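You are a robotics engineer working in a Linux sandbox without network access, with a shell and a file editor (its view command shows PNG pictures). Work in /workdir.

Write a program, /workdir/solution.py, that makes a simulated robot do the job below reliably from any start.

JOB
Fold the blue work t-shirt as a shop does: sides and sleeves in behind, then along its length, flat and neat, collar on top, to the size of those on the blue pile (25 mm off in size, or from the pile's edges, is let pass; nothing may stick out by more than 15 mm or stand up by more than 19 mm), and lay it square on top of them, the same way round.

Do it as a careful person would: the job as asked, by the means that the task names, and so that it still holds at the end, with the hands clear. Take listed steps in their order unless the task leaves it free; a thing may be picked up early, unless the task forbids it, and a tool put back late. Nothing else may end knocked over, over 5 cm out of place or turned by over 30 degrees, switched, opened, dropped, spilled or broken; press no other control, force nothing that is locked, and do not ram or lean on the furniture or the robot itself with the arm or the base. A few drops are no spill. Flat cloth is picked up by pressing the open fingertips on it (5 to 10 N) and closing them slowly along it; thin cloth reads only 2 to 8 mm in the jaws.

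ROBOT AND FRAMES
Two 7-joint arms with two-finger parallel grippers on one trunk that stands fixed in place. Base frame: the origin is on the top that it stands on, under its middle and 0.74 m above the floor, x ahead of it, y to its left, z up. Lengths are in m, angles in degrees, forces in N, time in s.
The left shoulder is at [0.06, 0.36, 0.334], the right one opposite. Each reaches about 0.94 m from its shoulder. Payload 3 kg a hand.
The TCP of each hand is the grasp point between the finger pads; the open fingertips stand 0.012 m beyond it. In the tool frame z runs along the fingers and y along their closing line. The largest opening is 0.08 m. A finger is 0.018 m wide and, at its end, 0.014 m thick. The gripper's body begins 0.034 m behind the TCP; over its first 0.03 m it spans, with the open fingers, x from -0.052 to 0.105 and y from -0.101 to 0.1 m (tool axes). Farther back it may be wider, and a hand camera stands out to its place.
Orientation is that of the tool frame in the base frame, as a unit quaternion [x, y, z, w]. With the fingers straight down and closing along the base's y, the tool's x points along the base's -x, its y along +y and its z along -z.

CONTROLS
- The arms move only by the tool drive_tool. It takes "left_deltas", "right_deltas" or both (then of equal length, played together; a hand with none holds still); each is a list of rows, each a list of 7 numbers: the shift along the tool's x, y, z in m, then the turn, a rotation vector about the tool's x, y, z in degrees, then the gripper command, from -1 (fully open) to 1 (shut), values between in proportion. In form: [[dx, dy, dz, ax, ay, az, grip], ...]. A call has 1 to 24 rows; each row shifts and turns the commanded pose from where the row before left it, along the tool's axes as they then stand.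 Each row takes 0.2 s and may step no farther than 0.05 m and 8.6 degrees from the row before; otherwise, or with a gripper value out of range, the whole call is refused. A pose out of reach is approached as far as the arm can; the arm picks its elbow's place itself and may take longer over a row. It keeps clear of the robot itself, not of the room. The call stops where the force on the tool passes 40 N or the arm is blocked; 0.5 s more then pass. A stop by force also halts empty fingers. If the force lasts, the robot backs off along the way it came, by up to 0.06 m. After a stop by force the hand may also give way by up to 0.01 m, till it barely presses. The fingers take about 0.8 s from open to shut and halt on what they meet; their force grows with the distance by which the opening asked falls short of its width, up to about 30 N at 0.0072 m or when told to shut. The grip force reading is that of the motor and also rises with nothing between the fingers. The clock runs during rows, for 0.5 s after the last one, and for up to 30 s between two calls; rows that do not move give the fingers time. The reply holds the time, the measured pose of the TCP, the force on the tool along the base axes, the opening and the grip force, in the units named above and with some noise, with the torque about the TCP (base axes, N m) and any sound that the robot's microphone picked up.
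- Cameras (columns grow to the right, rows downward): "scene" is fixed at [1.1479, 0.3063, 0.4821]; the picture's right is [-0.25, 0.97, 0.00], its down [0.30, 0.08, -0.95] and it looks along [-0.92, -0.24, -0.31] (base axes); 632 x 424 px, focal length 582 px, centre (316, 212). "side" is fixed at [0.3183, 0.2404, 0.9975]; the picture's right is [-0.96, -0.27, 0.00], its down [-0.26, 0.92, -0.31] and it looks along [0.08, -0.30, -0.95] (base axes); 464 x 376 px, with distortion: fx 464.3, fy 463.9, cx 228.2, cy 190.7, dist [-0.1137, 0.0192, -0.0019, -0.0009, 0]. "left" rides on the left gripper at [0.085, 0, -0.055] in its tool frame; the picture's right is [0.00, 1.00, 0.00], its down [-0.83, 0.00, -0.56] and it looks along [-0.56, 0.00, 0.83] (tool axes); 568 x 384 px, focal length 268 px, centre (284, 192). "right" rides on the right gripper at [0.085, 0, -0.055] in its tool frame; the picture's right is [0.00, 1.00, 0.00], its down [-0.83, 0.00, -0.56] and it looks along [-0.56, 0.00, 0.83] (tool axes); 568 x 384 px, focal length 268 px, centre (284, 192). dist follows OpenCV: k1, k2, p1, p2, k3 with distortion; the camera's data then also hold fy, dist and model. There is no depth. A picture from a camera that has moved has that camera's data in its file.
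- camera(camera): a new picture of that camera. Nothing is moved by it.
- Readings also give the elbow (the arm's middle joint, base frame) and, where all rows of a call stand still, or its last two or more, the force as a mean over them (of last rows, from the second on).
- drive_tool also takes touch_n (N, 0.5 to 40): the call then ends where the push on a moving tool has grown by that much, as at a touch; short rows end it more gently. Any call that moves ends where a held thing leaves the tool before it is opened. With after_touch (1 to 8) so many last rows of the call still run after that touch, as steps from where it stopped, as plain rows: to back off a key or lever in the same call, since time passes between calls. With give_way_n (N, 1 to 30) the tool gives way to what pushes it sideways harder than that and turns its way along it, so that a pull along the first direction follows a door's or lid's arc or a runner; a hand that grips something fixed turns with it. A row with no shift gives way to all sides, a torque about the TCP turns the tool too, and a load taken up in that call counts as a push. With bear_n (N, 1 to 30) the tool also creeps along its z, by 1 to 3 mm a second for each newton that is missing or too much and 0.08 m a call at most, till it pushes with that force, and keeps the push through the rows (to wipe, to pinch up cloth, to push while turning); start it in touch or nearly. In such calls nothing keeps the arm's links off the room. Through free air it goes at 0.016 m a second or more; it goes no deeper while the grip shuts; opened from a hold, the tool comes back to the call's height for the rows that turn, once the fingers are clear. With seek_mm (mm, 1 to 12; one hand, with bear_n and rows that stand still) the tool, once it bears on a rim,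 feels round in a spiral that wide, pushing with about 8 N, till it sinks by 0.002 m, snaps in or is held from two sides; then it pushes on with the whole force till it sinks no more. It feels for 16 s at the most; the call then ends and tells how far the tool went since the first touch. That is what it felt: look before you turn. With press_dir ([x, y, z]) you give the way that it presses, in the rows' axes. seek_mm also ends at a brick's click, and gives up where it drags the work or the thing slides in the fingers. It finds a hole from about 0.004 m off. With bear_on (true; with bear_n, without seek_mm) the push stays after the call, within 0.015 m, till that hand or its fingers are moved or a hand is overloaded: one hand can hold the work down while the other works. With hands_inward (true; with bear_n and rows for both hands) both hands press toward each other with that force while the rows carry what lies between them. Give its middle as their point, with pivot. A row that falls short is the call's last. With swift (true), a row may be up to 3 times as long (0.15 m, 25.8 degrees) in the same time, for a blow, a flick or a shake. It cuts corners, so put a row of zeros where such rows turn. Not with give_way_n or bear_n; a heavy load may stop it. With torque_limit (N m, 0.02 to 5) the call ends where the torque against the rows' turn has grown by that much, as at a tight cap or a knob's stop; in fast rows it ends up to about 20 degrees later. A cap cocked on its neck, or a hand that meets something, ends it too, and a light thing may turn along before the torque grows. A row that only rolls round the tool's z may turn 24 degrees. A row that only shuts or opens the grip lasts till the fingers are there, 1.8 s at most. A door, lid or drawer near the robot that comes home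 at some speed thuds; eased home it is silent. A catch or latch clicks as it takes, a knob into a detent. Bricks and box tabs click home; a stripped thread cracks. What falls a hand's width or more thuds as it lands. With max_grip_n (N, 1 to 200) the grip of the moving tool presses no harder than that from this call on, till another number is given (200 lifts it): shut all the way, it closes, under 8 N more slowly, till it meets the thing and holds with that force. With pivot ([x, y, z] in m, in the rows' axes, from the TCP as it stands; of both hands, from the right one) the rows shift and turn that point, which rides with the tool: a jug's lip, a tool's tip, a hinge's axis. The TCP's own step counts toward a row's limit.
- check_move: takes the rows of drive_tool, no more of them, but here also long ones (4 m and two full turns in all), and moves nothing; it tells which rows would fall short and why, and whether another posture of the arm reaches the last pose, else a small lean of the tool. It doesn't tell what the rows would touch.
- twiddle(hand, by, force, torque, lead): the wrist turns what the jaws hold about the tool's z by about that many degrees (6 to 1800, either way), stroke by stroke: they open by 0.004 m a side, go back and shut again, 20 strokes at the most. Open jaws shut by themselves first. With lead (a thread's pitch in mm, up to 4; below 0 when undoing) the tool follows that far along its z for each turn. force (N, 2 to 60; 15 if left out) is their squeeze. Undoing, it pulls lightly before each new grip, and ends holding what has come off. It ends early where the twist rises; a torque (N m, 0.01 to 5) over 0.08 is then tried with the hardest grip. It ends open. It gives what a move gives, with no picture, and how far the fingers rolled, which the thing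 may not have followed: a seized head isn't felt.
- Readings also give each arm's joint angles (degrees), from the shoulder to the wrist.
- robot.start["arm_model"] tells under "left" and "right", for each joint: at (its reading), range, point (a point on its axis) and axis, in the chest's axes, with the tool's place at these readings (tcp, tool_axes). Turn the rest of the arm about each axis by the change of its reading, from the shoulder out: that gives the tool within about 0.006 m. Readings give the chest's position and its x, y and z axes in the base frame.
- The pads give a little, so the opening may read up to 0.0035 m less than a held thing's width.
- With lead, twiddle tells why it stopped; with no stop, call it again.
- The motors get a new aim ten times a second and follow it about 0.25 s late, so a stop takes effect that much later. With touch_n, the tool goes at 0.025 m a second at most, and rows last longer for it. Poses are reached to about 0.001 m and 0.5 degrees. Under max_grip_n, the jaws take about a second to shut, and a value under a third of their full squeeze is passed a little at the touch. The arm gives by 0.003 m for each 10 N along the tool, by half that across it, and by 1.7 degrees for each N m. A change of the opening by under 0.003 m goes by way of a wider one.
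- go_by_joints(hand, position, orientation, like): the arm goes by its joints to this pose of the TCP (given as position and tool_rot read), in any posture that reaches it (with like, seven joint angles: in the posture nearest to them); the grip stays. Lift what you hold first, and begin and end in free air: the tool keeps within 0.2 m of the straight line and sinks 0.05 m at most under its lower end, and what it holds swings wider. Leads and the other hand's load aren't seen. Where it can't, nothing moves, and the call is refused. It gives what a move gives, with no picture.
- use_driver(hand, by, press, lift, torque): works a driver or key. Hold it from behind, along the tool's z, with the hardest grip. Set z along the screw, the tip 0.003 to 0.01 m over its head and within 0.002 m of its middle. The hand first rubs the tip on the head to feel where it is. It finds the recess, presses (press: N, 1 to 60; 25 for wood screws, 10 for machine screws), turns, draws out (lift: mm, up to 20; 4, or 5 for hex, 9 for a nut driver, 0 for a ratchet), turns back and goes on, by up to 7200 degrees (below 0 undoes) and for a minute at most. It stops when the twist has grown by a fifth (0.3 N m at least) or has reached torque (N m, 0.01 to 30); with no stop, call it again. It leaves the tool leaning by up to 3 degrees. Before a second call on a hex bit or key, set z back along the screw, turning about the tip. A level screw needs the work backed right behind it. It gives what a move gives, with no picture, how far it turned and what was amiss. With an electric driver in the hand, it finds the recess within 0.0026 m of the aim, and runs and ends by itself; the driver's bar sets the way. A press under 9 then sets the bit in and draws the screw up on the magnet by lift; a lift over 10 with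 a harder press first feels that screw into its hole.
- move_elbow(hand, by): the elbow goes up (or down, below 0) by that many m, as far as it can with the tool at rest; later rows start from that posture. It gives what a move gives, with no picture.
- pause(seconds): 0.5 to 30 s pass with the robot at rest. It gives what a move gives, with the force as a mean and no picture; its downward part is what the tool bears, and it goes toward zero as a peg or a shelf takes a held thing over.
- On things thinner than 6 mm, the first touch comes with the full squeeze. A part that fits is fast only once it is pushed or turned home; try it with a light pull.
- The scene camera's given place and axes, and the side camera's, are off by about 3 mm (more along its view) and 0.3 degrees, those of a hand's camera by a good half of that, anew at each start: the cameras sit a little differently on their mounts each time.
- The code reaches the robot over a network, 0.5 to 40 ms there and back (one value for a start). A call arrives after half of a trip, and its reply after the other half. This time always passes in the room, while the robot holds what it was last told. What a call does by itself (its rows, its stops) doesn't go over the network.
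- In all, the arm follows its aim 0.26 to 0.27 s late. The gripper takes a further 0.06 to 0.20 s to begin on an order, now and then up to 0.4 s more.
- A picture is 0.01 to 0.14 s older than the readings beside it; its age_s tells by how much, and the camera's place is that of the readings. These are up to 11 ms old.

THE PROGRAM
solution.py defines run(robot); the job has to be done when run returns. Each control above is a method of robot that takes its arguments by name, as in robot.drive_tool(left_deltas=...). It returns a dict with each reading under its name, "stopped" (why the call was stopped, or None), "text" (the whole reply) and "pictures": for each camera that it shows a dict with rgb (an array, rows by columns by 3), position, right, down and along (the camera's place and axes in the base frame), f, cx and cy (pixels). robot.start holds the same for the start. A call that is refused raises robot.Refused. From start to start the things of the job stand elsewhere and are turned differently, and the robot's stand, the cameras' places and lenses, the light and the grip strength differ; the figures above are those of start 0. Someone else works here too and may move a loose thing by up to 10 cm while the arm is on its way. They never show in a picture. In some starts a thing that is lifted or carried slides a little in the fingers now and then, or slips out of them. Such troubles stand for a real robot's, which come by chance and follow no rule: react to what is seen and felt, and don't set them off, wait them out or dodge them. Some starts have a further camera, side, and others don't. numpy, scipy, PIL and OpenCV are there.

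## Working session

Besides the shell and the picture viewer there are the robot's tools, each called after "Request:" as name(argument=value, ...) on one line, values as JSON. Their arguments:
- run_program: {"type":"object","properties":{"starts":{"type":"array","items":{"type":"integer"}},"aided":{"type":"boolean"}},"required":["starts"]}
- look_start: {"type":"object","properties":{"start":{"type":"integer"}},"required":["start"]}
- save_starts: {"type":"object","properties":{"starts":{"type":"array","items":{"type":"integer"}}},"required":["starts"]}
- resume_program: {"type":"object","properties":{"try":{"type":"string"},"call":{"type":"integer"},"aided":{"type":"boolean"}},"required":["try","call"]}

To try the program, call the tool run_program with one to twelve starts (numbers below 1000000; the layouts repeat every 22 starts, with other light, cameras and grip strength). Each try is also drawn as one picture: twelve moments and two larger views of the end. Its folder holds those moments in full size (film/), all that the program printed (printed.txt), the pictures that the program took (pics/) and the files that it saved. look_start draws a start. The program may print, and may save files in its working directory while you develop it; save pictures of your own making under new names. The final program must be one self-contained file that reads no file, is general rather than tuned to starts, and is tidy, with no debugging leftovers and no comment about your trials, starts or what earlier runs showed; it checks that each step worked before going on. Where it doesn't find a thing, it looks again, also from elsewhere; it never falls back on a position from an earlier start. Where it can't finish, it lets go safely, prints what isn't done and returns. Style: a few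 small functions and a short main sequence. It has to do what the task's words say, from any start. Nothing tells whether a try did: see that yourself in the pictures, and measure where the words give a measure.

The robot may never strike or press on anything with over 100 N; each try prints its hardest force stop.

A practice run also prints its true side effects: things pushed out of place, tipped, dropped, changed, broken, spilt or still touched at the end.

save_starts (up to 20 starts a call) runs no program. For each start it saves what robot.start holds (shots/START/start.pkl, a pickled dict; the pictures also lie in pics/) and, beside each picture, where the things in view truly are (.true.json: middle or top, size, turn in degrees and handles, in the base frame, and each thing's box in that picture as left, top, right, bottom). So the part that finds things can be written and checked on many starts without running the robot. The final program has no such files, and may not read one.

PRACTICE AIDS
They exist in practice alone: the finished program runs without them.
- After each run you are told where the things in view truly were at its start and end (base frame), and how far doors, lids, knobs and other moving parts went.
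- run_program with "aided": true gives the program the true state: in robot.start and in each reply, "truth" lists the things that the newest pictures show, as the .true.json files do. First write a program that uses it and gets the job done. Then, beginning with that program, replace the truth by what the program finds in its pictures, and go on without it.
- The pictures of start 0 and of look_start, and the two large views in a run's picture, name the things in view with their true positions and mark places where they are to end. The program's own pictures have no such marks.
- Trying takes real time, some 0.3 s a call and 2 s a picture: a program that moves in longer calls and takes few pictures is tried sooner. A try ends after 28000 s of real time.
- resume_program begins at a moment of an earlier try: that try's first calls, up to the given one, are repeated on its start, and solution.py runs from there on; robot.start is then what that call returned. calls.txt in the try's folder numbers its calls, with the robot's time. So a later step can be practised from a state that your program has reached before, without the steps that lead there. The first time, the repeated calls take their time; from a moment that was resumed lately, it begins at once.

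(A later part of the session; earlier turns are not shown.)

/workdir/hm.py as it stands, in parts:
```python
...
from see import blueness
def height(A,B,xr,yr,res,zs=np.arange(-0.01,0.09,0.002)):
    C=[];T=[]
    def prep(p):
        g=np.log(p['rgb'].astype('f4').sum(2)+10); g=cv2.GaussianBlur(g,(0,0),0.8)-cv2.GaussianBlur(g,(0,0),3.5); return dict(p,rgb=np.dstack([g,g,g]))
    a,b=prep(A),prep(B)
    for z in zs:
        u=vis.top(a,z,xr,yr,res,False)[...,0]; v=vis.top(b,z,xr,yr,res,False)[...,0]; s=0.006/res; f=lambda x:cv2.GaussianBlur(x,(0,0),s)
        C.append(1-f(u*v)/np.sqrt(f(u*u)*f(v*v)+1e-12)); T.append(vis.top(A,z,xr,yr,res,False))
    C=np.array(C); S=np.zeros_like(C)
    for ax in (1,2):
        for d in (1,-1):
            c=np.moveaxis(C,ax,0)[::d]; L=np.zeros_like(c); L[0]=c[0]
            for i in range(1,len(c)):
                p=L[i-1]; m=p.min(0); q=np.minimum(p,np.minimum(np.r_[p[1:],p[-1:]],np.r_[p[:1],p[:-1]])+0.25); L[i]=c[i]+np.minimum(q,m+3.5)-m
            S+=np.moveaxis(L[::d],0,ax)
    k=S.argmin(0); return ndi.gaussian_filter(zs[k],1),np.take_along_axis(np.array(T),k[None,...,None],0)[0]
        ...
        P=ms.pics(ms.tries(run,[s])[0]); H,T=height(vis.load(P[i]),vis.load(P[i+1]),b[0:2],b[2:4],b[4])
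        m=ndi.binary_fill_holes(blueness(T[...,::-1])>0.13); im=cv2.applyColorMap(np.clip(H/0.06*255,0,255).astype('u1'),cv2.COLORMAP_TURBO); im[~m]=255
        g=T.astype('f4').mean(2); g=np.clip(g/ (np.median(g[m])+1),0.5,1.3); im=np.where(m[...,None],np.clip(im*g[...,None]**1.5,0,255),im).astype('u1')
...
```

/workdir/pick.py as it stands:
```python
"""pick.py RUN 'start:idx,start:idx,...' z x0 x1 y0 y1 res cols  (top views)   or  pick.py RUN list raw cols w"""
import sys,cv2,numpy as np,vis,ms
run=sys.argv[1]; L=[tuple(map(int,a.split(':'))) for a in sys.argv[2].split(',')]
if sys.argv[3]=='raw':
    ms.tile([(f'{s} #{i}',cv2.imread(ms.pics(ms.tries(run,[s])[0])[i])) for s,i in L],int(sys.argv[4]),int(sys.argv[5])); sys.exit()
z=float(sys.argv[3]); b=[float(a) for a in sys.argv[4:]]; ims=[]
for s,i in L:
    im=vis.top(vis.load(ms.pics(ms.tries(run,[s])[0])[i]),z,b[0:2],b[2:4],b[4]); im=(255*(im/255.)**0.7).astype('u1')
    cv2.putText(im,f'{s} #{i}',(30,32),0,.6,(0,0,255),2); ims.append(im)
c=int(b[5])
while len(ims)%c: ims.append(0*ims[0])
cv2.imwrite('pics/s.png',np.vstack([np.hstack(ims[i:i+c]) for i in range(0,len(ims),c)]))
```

View /workdir/pics/s.png

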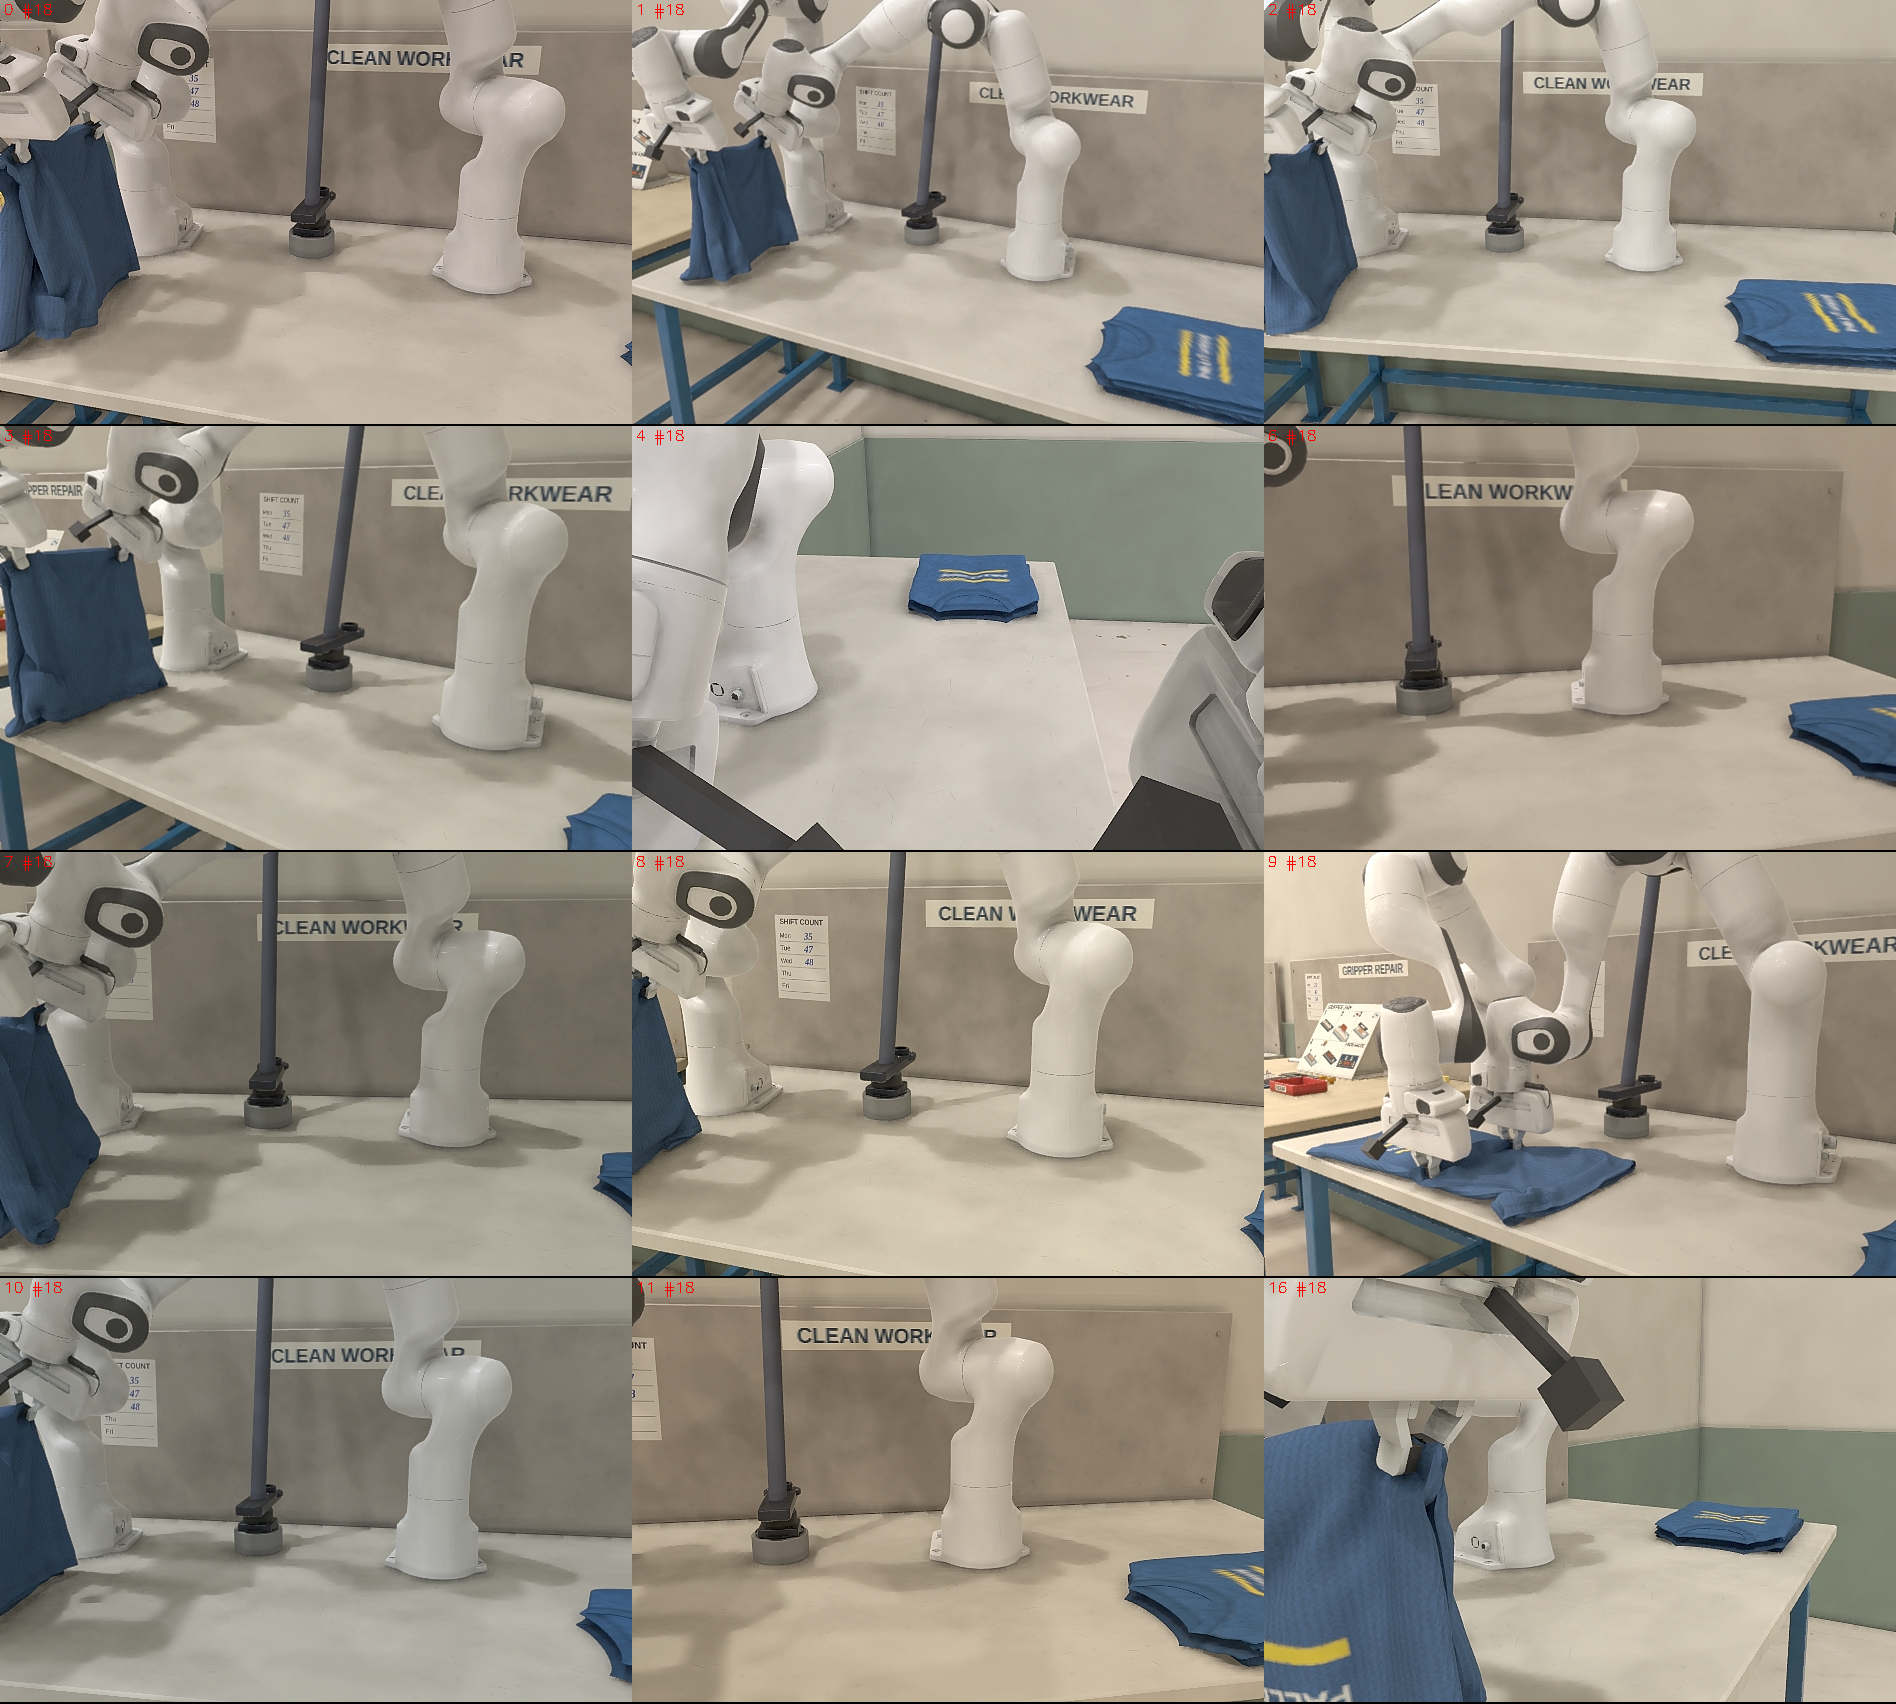

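```bash
cd /workdir; for s in 0 2 3 8; do grep -E "pic .* (right lay_on|left  )|lay_on_pile:52[38] |push:328" runs/026_start$s/log.txt | grep -v scene | tail -n 14| cut -c1-220; echo; done; python3 pick.py 026 '0:36,2:37,3:36,8:36' 0.06 0.16 0.62 0.0 0.52 0.0012 4; cp pics/s.png pics/a.png; sed -i 's/zs=np.arange(-0.01,0.09,0.002)/zs=np.arange(-0.01,0.12,0.002)/; s/np.clip(H\/0.06\*255/np.clip((H-Z0)\/0.06*255/; s/^def height/import os; Z0=float(os.environ.get("Z0",0))\ndef height/' hm.py; Z0=0.039 python3 hm.py 026 '0:36,2:37,3:36,8:36' 0.16 0.62 0.0 0.52 0.0012 4; echo
```

```text
[94 1433s 175.5] lay_on_pile:523  l[0.482,-0.01,0.021] F[1,0,6] w7.9 q[34,35,6,120,-1,29,-140] r[0.23,-0.082,0.018] F[0,0,5] w4.1 q[58,17,1,166,0,-3,-122]
[96 1495s 179.9] lay_on_pile:528  l[0.503,0.396,0.068] F w7.8 q[7,21,-10,133,3,46,-186] r[0.244,0.352,0.067] F w3.8 q[69,51,6,84,8,41,-113]
  pic 36 right lay_on_pile:532 (0.09, [[0.556, 0.122, 0.038], [0.526, 0.424, 0.053], [0.244, 0.393, 0.042], [0.225, 0.091, 0.033]]) ([0.382, 0.267, 0.029], -180.0) ([0.385, 0.227, 0.009], -180.0)
  pic 38 right lay_on_pile:532 (0.09, [[0.556, 0.122, 0.038], [0.526, 0.424, 0.053], [0.244, 0.393, 0.042], [0.225, 0.091, 0.033]]) ([0.382, 0.267, 0.029], -180.0) ([0.385, 0.227, 0.009], -180.0)
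[111 1648s 201.3] push:328  l[0.38,0.296,0.018] F[0,-3,0] w80.1 q[37,18,-26,160,-42,9,-36]
[112 1752s 206.1] push:328  l[0.387,0.501,0.019] F w80.1 q[14,24,-40,157,-57,-3,-55]
[118 1832s 218.9] push:328  l[0.43,0.634,0.016] F w80.1 q[-29,27,-6,136,-20,26,-34]
[119 1908s 222.3] push:328  l[0.314,0.633,0.017] F w80.1 q[-29,20,-18,153,-40,12,-42]
[125 2022s 235.3] push:328  l[0.274,0.9,0.016] F w80.1 q[-74,40,4,110,12,40,38]
[126 2080s 239.4] push:328  l[0.362,0.818,0.016] F w80.1 q[-66,36,8,117,7,38,35]
[132 2114s 249.6] push:328  l[0.227,0.795,0.017] F w80.1 q[-72,28,2,133,11,32,18]
[138 2155s 259.9] push:328  l[0.235,0.794,0.017] F w80.1 q[-71,28,2,133,11,32,19]
  pic 44 left  (0.087, [[0.485, 0.51, 0.053], [0.411, 0.788, 0.042], [0.11, 0.757, 0.034], [0.19, 0.442, 0.036]]) ([0.308, 0.63, 0.029], 99.0) ([0.272, 0.618, 0.009], 100.0)
  pic 45 left  (0.087, [[0.485, 0.51, 0.053], [0.411, 0.788, 0.042], [0.11, 0.757, 0.034], [0.19, 0.442, 0.036]]) ([0.308, 0.63, 0.029], 99.0) ([0.272, 0.618, 0.009], 100.0)

[94 1599s 183.5] lay_on_pile:523  l[0.487,-0.015,0.021] F[0,0,7] w8.5 q[34,36,6,118,0,30,-141] r[0.221,-0.042,0.018] F[0,0,7] w7.4 q[64,18,-1,160,-3,1,-114]
[96 1695s 188.5] lay_on_pile:528  l[0.504,0.393,0.072] F w8.3 q[18,22,-21,133,9,47,-190] r[0.238,0.386,0.072] F w6.8 q[70,56,7,73,5,46,-110]
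  pic 37 right lay_on_pile:532 (0.087, [[0.552, 0.155, 0.046], [0.513, 0.449, 0.069], [0.252, 0.439, 0.072], [0.219, 0.121, 0.057]]) ([0.377, 0.246, 0.029], -178.0) ([0.382, 0.238, 0.009], -179.0)
  pic 39 right lay_on_pile:532 (0.087, [[0.552, 0.155, 0.046], [0.513, 0.449, 0.069], [0.252, 0.439, 0.072], [0.219, 0.121, 0.057]]) ([0.377, 0.246, 0.029], -178.0) ([0.382, 0.238, 0.009], -179.0)
[113 1908s 210.7] push:328  l[0.383,0.273,0.017] F w80.3 q[38,18,-23,159,-39,10,-34]
[114 2013s 215.2] push:328  l[0.388,0.464,0.017] F w80.3 q[21,24,-41,159,-56,-3,-50]
[120 2082s 228.4] push:328  l[0.38,0.614,0.017] F w80.3 q[-29,23,-8,146,-23,21,-34]
[121 2160s 232.2] push:328  l[0.241,0.634,0.018] F w80.3 q[-26,20,-33,160,-53,5,-38]
[127 2242s 244.7] push:328  l[0.216,0.919,0.016] F w80.3 q[-80,40,4,110,10,42,32]
[128 2306s 248.3] push:328  l[0.314,0.831,0.017] F w80.3 q[-72,35,9,119,3,38,28]
[134 2340s 258.1] push:328  l[0.177,0.818,0.015] F w80.3 q[-76,29,0,131,7,34,11]
[140 2376s 268.3] push:328  l[0.179,0.817,0.016] F w80.3 q[-76,29,0,131,7,34,12]
  pic 45 left  (0.075, [[0.397, 0.509, 0.062], [0.369, 0.782, 0.061], [0.053, 0.789, 0.055], [0.102, 0.459, 0.045]]) ([0.183, 0.641, 0.029], 96.0) ([0.178, 0.633, 0.009], 95.0)
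  pic 46 left  (0.075, [[0.397, 0.509, 0.062], [0.369, 0.782, 0.061], [0.053, 0.789, 0.055], [0.102, 0.459, 0.045]]) ([0.183, 0.641, 0.029], 96.0) ([0.178, 0.633, 0.009], 95.0)

[94 1362s 172.8] lay_on_pile:523  l[0.492,-0.006,0.023] F[0,-1,8] w6.3 q[34,36,5,119,0,30,-141] r[0.23,-0.037,0.017] F[1,0,5] w3.1 q[61,19,0,159,-3,2,-116]
[96 1440s 177.0] lay_on_pile:528  l[0.5,0.413,0.07] F w6.2 q[13,21,-18,134,6,46,-190] r[0.237,0.399,0.066] F w3.1 q[69,60,9,67,2,48,-108]
  pic 36 right lay_on_pile:532 (0.076, [[0.541, 0.109, 0.022], [0.518, 0.43, 0.051], [0.238, 0.418, 0.058], [0.22, 0.092, 0.045]]) ([0.37, 0.253, 0.029], -176.0) ([0.379, 0.23, 0.009], -179.0)
  pic 38 right lay_on_pile:532 (0.076, [[0.541, 0.109, 0.022], [0.518, 0.43, 0.051], [0.238, 0.418, 0.058], [0.22, 0.092, 0.045]]) ([0.37, 0.253, 0.029], -176.0) ([0.379, 0.23, 0.009], -179.0)
[111 1550s 198.4] push:328  l[0.377,0.281,0.017] F w80.0 q[38,18,-24,160,-42,9,-33]
[112 1649s 203.2] push:328  l[0.384,0.48,0.017] F w80.0 q[20,25,-42,158,-57,-4,-52]
[118 1714s 216.4] push:328  l[0.395,0.616,0.017] F w80.0 q[-29,24,-7,143,-22,23,-33]
[119 1800s 219.9] push:328  l[0.266,0.63,0.016] F w80.0 q[-28,20,-26,158,-48,8,-39]
[125 1869s 231.8] push:328  l[0.208,0.927,0.017] F w80.0 q[-80,40,3,109,12,41,33]
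[126 1932s 234.7] push:328  l[0.281,0.872,0.016] F w80.0 q[-74,38,6,114,6,40,30]
[132 1969s 245.6] push:328  l[0.113,0.831,0.017] F w80.0 q[-83,29,-1,131,8,34,10]
[138 2015s 255.8] push:328  l[0.112,0.831,0.019] F w80.0 q[-83,29,-1,131,8,34,10]
  pic 44 left  (0.075, [[0.415, 0.555, 0.05], [0.36, 0.834, 0.057], [0.039, 0.798, 0.039], [0.091, 0.496, 0.022]]) ([0.218, 0.677, 0.029], 103.0) ([0.201, 0.669, 0.009], 103.0)
  pic 45 left  (0.075, [[0.415, 0.555, 0.05], [0.36, 0.834, 0.057], [0.039, 0.798, 0.039], [0.091, 0.496, 0.022]]) ([0.218, 0.677, 0.029], 103.0) ([0.201, 0.669, 0.009], 103.0)

[95 1564s 180.5] lay_on_pile:523  l[0.472,-0.008,0.021] F[-1,0,6] w9.6 q[36,34,5,122,0,28,-140] r[0.237,-0.039,0.02] F[0,0,5] w9.6 q[60,18,0,159,-2,3,-117]
[97 1660s 184.7] lay_on_pile:528  l[0.49,0.396,0.072] F w9.8 q[4,19,-8,136,1,45,-185] r[0.252,0.381,0.071] F w9.1 q[67,56,9,73,4,46,-111]
  pic 36 right lay_on_pile:532 (0.082, [[0.553, 0.139, 0.032], [0.512, 0.445, 0.06], [0.239, 0.426, 0.065], [0.226, 0.123, 0.046]]) ([0.383, 0.243, 0.029], -177.0) ([0.387, 0.234, 0.009], -179.0)
  pic 38 right lay_on_pile:532 (0.082, [[0.553, 0.139, 0.032], [0.512, 0.445, 0.06], [0.239, 0.426, 0.065], [0.226, 0.123, 0.046]]) ([0.383, 0.243, 0.029], -177.0) ([0.387, 0.234, 0.009], -179.0)
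[112 1857s 206.8] push:328  l[0.38,0.326,0.018] F w79.7 q[36,19,-30,161,-45,7,-37]
[113 1991s 211.9] push:328  l[0.384,0.558,0.018] F w79.7 q[3,26,-38,154,-60,-4,-61]
[119 2052s 224.7] push:328  l[0.43,0.681,0.016] F w79.7 q[-35,30,-4,131,-21,28,-39]
[120 2105s 227.8] push:328  l[0.328,0.675,0.018] F w79.7 q[-37,23,-12,147,-36,15,-48]
[126 2174s 240.5] push:328  l[0.322,0.992,0.016] F w79.7 q[-74,54,6,82,5,53,42]
[127 2239s 244.2] push:328  l[0.421,0.893,0.018] F w79.7 q[-67,49,11,92,-1,52,33]
[133 2272s 256.1] push:328  l[0.27,0.889,0.015] F w79.7 q[-68,40,-1,110,8,44,14]
[139 2311s 266.2] push:328  l[0.267,0.886,0.016] F w79.7 q[-69,39,-1,111,8,43,14]
  pic 44 left  (0.078, [[0.473, 0.57, 0.054], [0.475, 0.844, 0.054], [0.154, 0.861, 0.05], [0.156, 0.556, 0.036]]) ([0.27, 0.713, 0.029], 91.0) ([0.262, 0.712, 0.009], 89.0)
  pic 45 left  (0.078, [[0.473, 0.57, 0.054], [0.475, 0.844, 0.054], [0.154, 0.861, 0.05], [0.156, 0.556, 0.036]]) ([0.27, 0.713, 0.029], 91.0) ([0.262, 0.712, 0.009], 89.0)
```

```bash
cd /workdir; python3 pick.py 026 '0:44,2:45,3:44,8:44' 0.06 0.0 0.52 0.42 0.94 0.0012 4; cp pics/s.png pics/b.png;  Z0=0.039 python3 hm.py 026 '0:44,2:45,3:44,8:44' 0.0 0.52 0.42 0.94 0.0012 4; python3 -c "
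import cv2,numpy as np
cv2.imwrite('pics/s.png',np.vstack([cv2.imread('pics/a.png'),cv2.imread('pics/b.png'),cv2.imread('pics/s.png')]))"
```

```text
(no output)
```

View /workdir/pics/s.png

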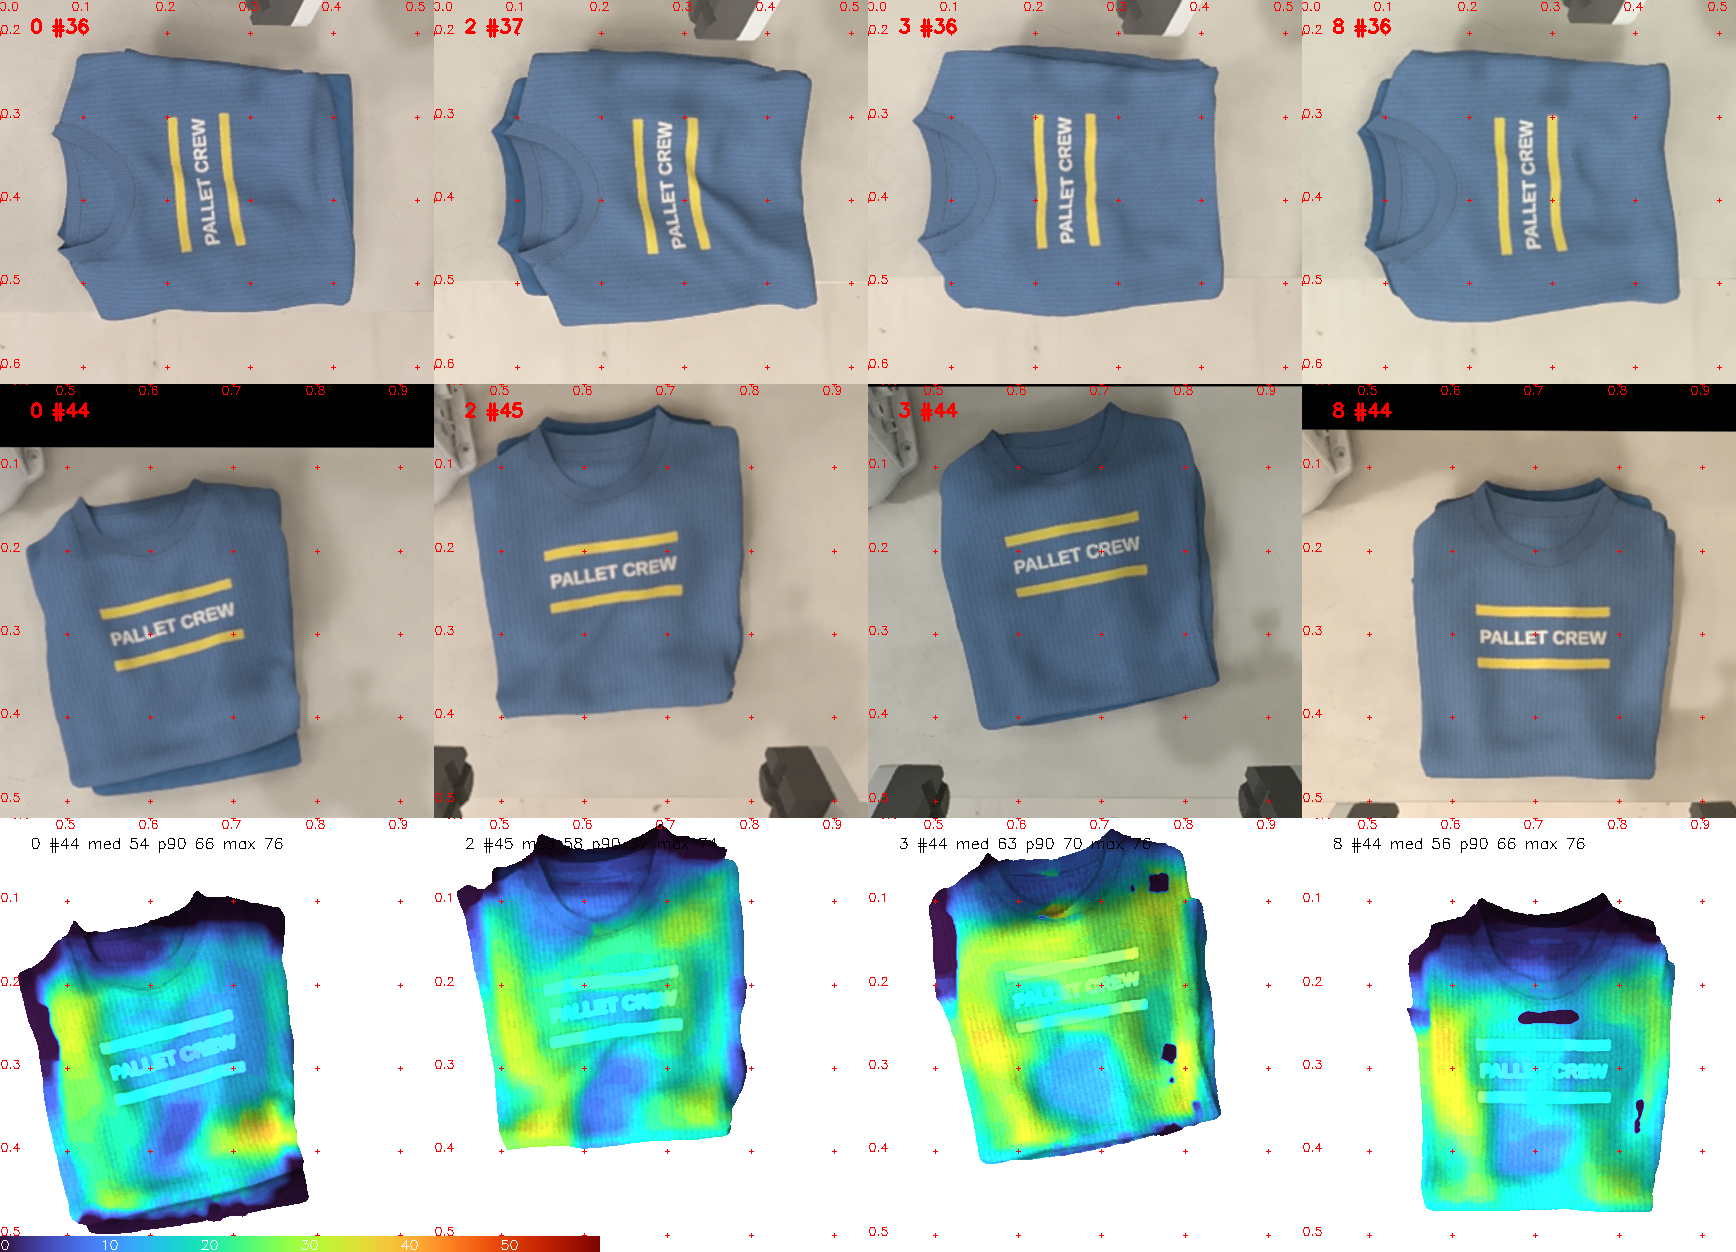

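```bash
cd /workdir; grep -n -i -A12 "def stage_hem\|def s_hem" stages.py stages2.py | cut -c1-260; for r in 008 009 011 012 013; do f=$(ls runs/${r}_*/solution.py | head -1); echo "== $r"; grep -E "^VAR|^D=|^ +[0-9]+:" $f | cut -c1-420; done
```

```text
stages.py:45:def stage_hem(g,V):
stages.py-46-    m=shirt(g,'right'); x=V.get('xl',0.46)+V.get('dx',0)
stages.py-47-    while (q:=edge_along(m,np.array([x+0.015,-0.2]),np.array([0,1.]),0.12)) is None and x>0.3: x-=0.005
stages.py-48-    p=edge_along(m,np.array([x,-0.2]),np.array([0,1.]),0.12)+[0,V['inset']]; print('hem',p)
stages.py-49-    g.go(right=[(P3(p,0.1),ori(0)),(P3(p,0.035),)]); pinch(g,['right'])
stages.py-50-def line(x,z,half,pitch=0,y=0): return {'left':([x,y+half,z],ori(0,pitch)),'right':([x,y-half,z],ori(0,pitch))}
stages.py-51-def stage_sides(g,V):
stages.py-52-    half=min(0.28,np.linalg.norm(g.pos('left')-g.pos('right'))/2); ym=(g.pos('left')[1]+g.pos('right')[1])/2; yc=V.get('yc',0)
stages.py-53-    g.go(**seq(line(0.47,0.2,half,0,ym),line(0.47,0.54,0.295,5,yc))); g.log('line up')
stages.py-54-    g.drive({'left':[[0,0.005,0,0,0,0,1]]*12,'right':[[0,-0.005,0,0,0,0,1]]*12},touch_n=V.get('T',5)); g.log('taut')
stages.py-55-    half=(g.pos('left')[1]-g.pos('right')[1])/2; print('half',half); g.cam('scene')
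stages.py-56-    h=V.get('h',0.26); xb=V.get('xb',0.21); xf=V.get('xf',0.45)
stages.py-57-    g.go(**seq(line(0.36,h+0.15,half,25,yc),line(xb,h,half,42,yc)),step=0.04); g.log('near'); g.cam('scene')
--
stages2.py:30:def s_hem(g,V):
stages2.py-31-    m=shirt(g,'right'); x=V.get('xl',0.46)
stages2.py-32-    if g.dry: m=rect([0.33,0.05],90,0.55,0.36)
stages2.py-33-    if V.get('sweep'):
stages2.py-34-        C=outline(m); C=C[C[:,1]<-0.1]; tip=C[np.argmax(C[:,0]-2*C[:,1])]; p=tip+[-0.004,0.022]; print('tip',tip)
stages2.py-35-        g.go(right=[(P3(p,0.1),ori(0),1),(P3(p,0.03),)]); g.go(step=0.01,right=(P3(p,0.0165),))
stages2.py-36-        g.go(step=0.02,bear_n=2,right=(P3(p+[V['sweep'],0],0.0165),)); g.log('swept')
stages2.py-37-        g.go(right=[(g.pos('right')+[0,0,0.05],),([0.47,-0.22,0.3],LOOK,G(V['w']))]); m2=shirt(g,'right'); m=m if g.dry else m2
stages2.py-38-    while (q:=edge_along(m,np.array([x+0.015,-0.2]),np.array([0,1.]),0.12)) is None and x>0.3: x-=0.005
stages2.py-39-    p=edge_along(m,np.array([x,-0.2]),np.array([0,1.]),0.12)+[0,V['inset']]; print('hem',p)
stages2.py-40-    g.go(right=[(P3(p,0.1),ori(0)),(P3(p,0.035),)]); pinch(g,['right'])
stages2.py-41-def release(g,V,kind,out,w):
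stages2.py-42-    if kind=='comb':
== 008
VAR={0:dict(w=0.04,inset=0.008),1:dict(w=0.04,inset=0.025,fs=7),2:dict(w=0.06,inset=0.008,y0=-0.15,zb=0.33,zl=0.17),3:dict(w=0.05,inset=0.015,n=1,fs=3,tr=0.1),
     4:dict(w=0.03,inset=0.008,fs=6,h=0.26),6:dict(w=0.05,inset=0.0,n=5,zb=0.2,h=0.26),7:dict(w=0.03,inset=0.02,T=5),16:dict(w=0.05,inset=0.01,T=2,fs=5)}
== 009
VAR={0:dict(w=0.04,inset=0.008),1:dict(w=0.04,inset=0.025,fs=6,T=7),2:dict(w=0.06,inset=0.008,y0=-0.15,zb=0.33,zl=0.17),3:dict(w=0.05,inset=0.015,n=1,fs=3,pr=[0.16,-0.2]),
     4:dict(w=0.03,inset=0.008,h=0.27,T=7),6:dict(w=0.05,inset=0.0,n=5,zb=0.2,h=0.27),7:dict(w=0.03,inset=0.02,T=6,bulge=0.03),16:dict(w=0.05,inset=0.01,T=2.5,fs=5),
     8:dict(w=0.04,inset=0.005,x0=0.31,y0=-0.12,T=10),9:dict(w=0.04,inset=0.012,rad=0.28,y0=-0.25,xa=0.44),10:dict(w=0.025,inset=0.005,xa=0.54,bulge=0.03),11:dict(w=0.04,inset=0.0,n=2,h=0.33,T=6)}
== 011
D=dict(w=0.05,inset=0.012,type='R',w5=0.06,in5=0.02,w6=0.06,in6=0.015)
VAR={0:dict(),1:dict(beta=35,type='E'),2:dict(beta=70,pl=[0.24,0.11],w5=0.08),3:dict(type='E',in5=0.03,w5=0.08,sr=0.18),
     4:dict(beta=35,w5=0.04,in5=0.012,h=0.24),6:dict(beta=35,sr=0.18,pe=30,f5=9),7:dict(w=0.06,inset=0.005,type='E',in5=0.012,vs=0.022),16:dict(beta=70,sr=0.18,w6=0.08,in6=0.03),
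     8:dict(beta=20,y0=-0.24,in5=0.03),9:dict(beta=35,w=0.06,pe=30,type='E'),10:dict(sr=0.18,xl=0.48,dx=-0.02,w5=0.05),11:dict(beta=50,fs=5,T=8,h=0.24,w6=0.04)}
== 012
D=dict(w=0.05,inset=0.012,w5=0.06,in5=0.02,mode='hinge',beta=20,yc=-0.08,xl=0.48,sr=0.15)
VAR={0:dict(H=0.30),1:dict(H=0.30,in5=0.045,w5=0.08,f5=9,rel='comb',rel5='press',rel6='comb',sweep=0.06),
     2:dict(H=0.25,rel='press',rel5='comb',sweep=0.06),3:dict(H=0.25,in5=0.045,w5=0.08,f5=9,rel='comb',rel6='press'),
     4:dict(H=0.20,yc=0,rel='comb',rel5='press',sweep=0.08),6:dict(H=0.20,yc=0,in5=0.04,rel='press',rel5='comb'),
     7:dict(H=0.15,yc=0.06,rel='comb',rel5='comb',sweep=0.06),8:dict(H=0.15,yc=0.06,in5=0.03,rel5='press'),
     9:dict(mode='track',yc=0.0,rel='comb',sweep=0.06),10:dict(mode='track',yc=0.0,in5=0.03,rel='press',rel5='comb'),
     11:dict(mode='beta',in5=0.025,rel='comb',sweep=0.06),16:dict(mode='beta',in5=0.045,rel='press')}
== 013
D=dict(w=0.05,inset=0.012,w5=0.06,in5=0.02,mode='hinge',yc=0.06,sl=0.15,sr=0.135,al=100,q1=55)
VAR={0:dict(H=0.30,yc=0.08),1:dict(H=0.30,yc=0.08,in5=0.04,w5=0.08,f5=9,rel='comb',rel5='press',rel6='comb',sweep=0.06),
     2:dict(H=0.25,rel='press',rel5='comb',sweep=0.06),3:dict(H=0.25,in5=0.04,w5=0.08,f5=9,rel='comb',rel6='press'),
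     4:dict(H=0.20,yc=0.03,rel='comb',rel5='press',sweep=0.08),6:dict(H=0.20,yc=0.03,in5=0.034,rel='press',rel5='comb'),
     7:dict(H=0.15,yc=-0.03,rel='comb',rel5='comb',sweep=0.06),8:dict(H=0.15,yc=-0.03,in5=0.03,rel5='press'),
     9:dict(mode='track',yc=-0.03,rel='comb',sweep=0.06),10:dict(mode='track',yc=-0.03,in5=0.03,rel='press',rel5='comb'),
     11:dict(mode='beta',in5=0.025,rel='comb',sweep=0.06),16:dict(mode='beta',in5=0.04,rel='press')}
```

```bash
cd /workdir; python3 pick.py 026 '0:5,1:5,2:5,3:5,4:5,6:5,7:5,8:5,9:5,10:5,11:5,16:5' 0.004 0.06 0.62 -0.25 0.2 0.0014 6; cp pics/s.png pics/a.png; python3 pick.py 026 '0:6,0:8,0:9,1:6,1:8,1:9,9:6,9:8,9:9' raw 3 642;  python3 -c "
import cv2,numpy as np
a,b=cv2.imread('pics/a.png'),cv2.imread('pics/s.png'); w=min(a.shape[1],b.shape[1])
cv2.imwrite('pics/s.png',np.vstack([a[:,:w],b[:,:w]]))"; grep -h "take_hem:425" runs/026_*/log.txt | grep -E "w[0-9]\." | cut -c1-90
```

```text
[38 715s 84.8] take_hem:425  l[0.463,0.052,0.015] F[1,0,6] w4.6 q[33,30,3,133,-7,16,52]
[38 678s 83.2] take_hem:425  l[0.426,0.043,0.016] F[-1,-1,8] w6.4 q[33,28,6,138,-11,14,59]
[38 621s 80.9] take_hem:425  l[0.438,0.048,0.015] F[0,-1,6] w4.5 q[30,29,7,136,-13,15,59]
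[38 741s 85.1] take_hem:425  l[0.438,0.064,0.015] F[1,-1,6] w4.6 q[30,28,6,138,-13,14,57]
[37 707s 85.4] take_hem:425  l[0.44,0.03,0.016] F[0,0,7] w5.7 q[32,30,7,134,-13,16,60]
[38 850s 90.6] take_hem:425  l[0.455,0.056,0.015] F[0,0,6] w4.6 q[30,30,6,135,-12,16,56]
[38 674s 81.1] take_hem:425  l[0.442,0.047,0.015] F[-1,0,6] w6.6 q[34,29,4,136,-8,15,55]
[38 635s 82.8] take_hem:425  l[0.46,0.074,0.015] F[0,0,6] w4.4 q[30,29,4,136,-6,15,51]
[38 729s 87.5] take_hem:425  l[0.43,0.076,0.016] F[0,0,4] w6.5 q[28,27,6,141,-13,12,57]
[38 710s 87.9] take_hem:425  l[0.44,0.043,0.015] F[-2,1,7] w7.9 q[29,30,8,135,-16,16,62]
[38 838s 84.7] take_hem:425  l[0.451,0.071,0.015] F[0,-1,7] w4.8 q[30,28,4,137,-9,14,54]
[38 736s 85.3] take_hem:425  l[0.451,0.09,0.017] F[0,0,5] w3.9 q[32,27,2,140,-5,13,49]
```

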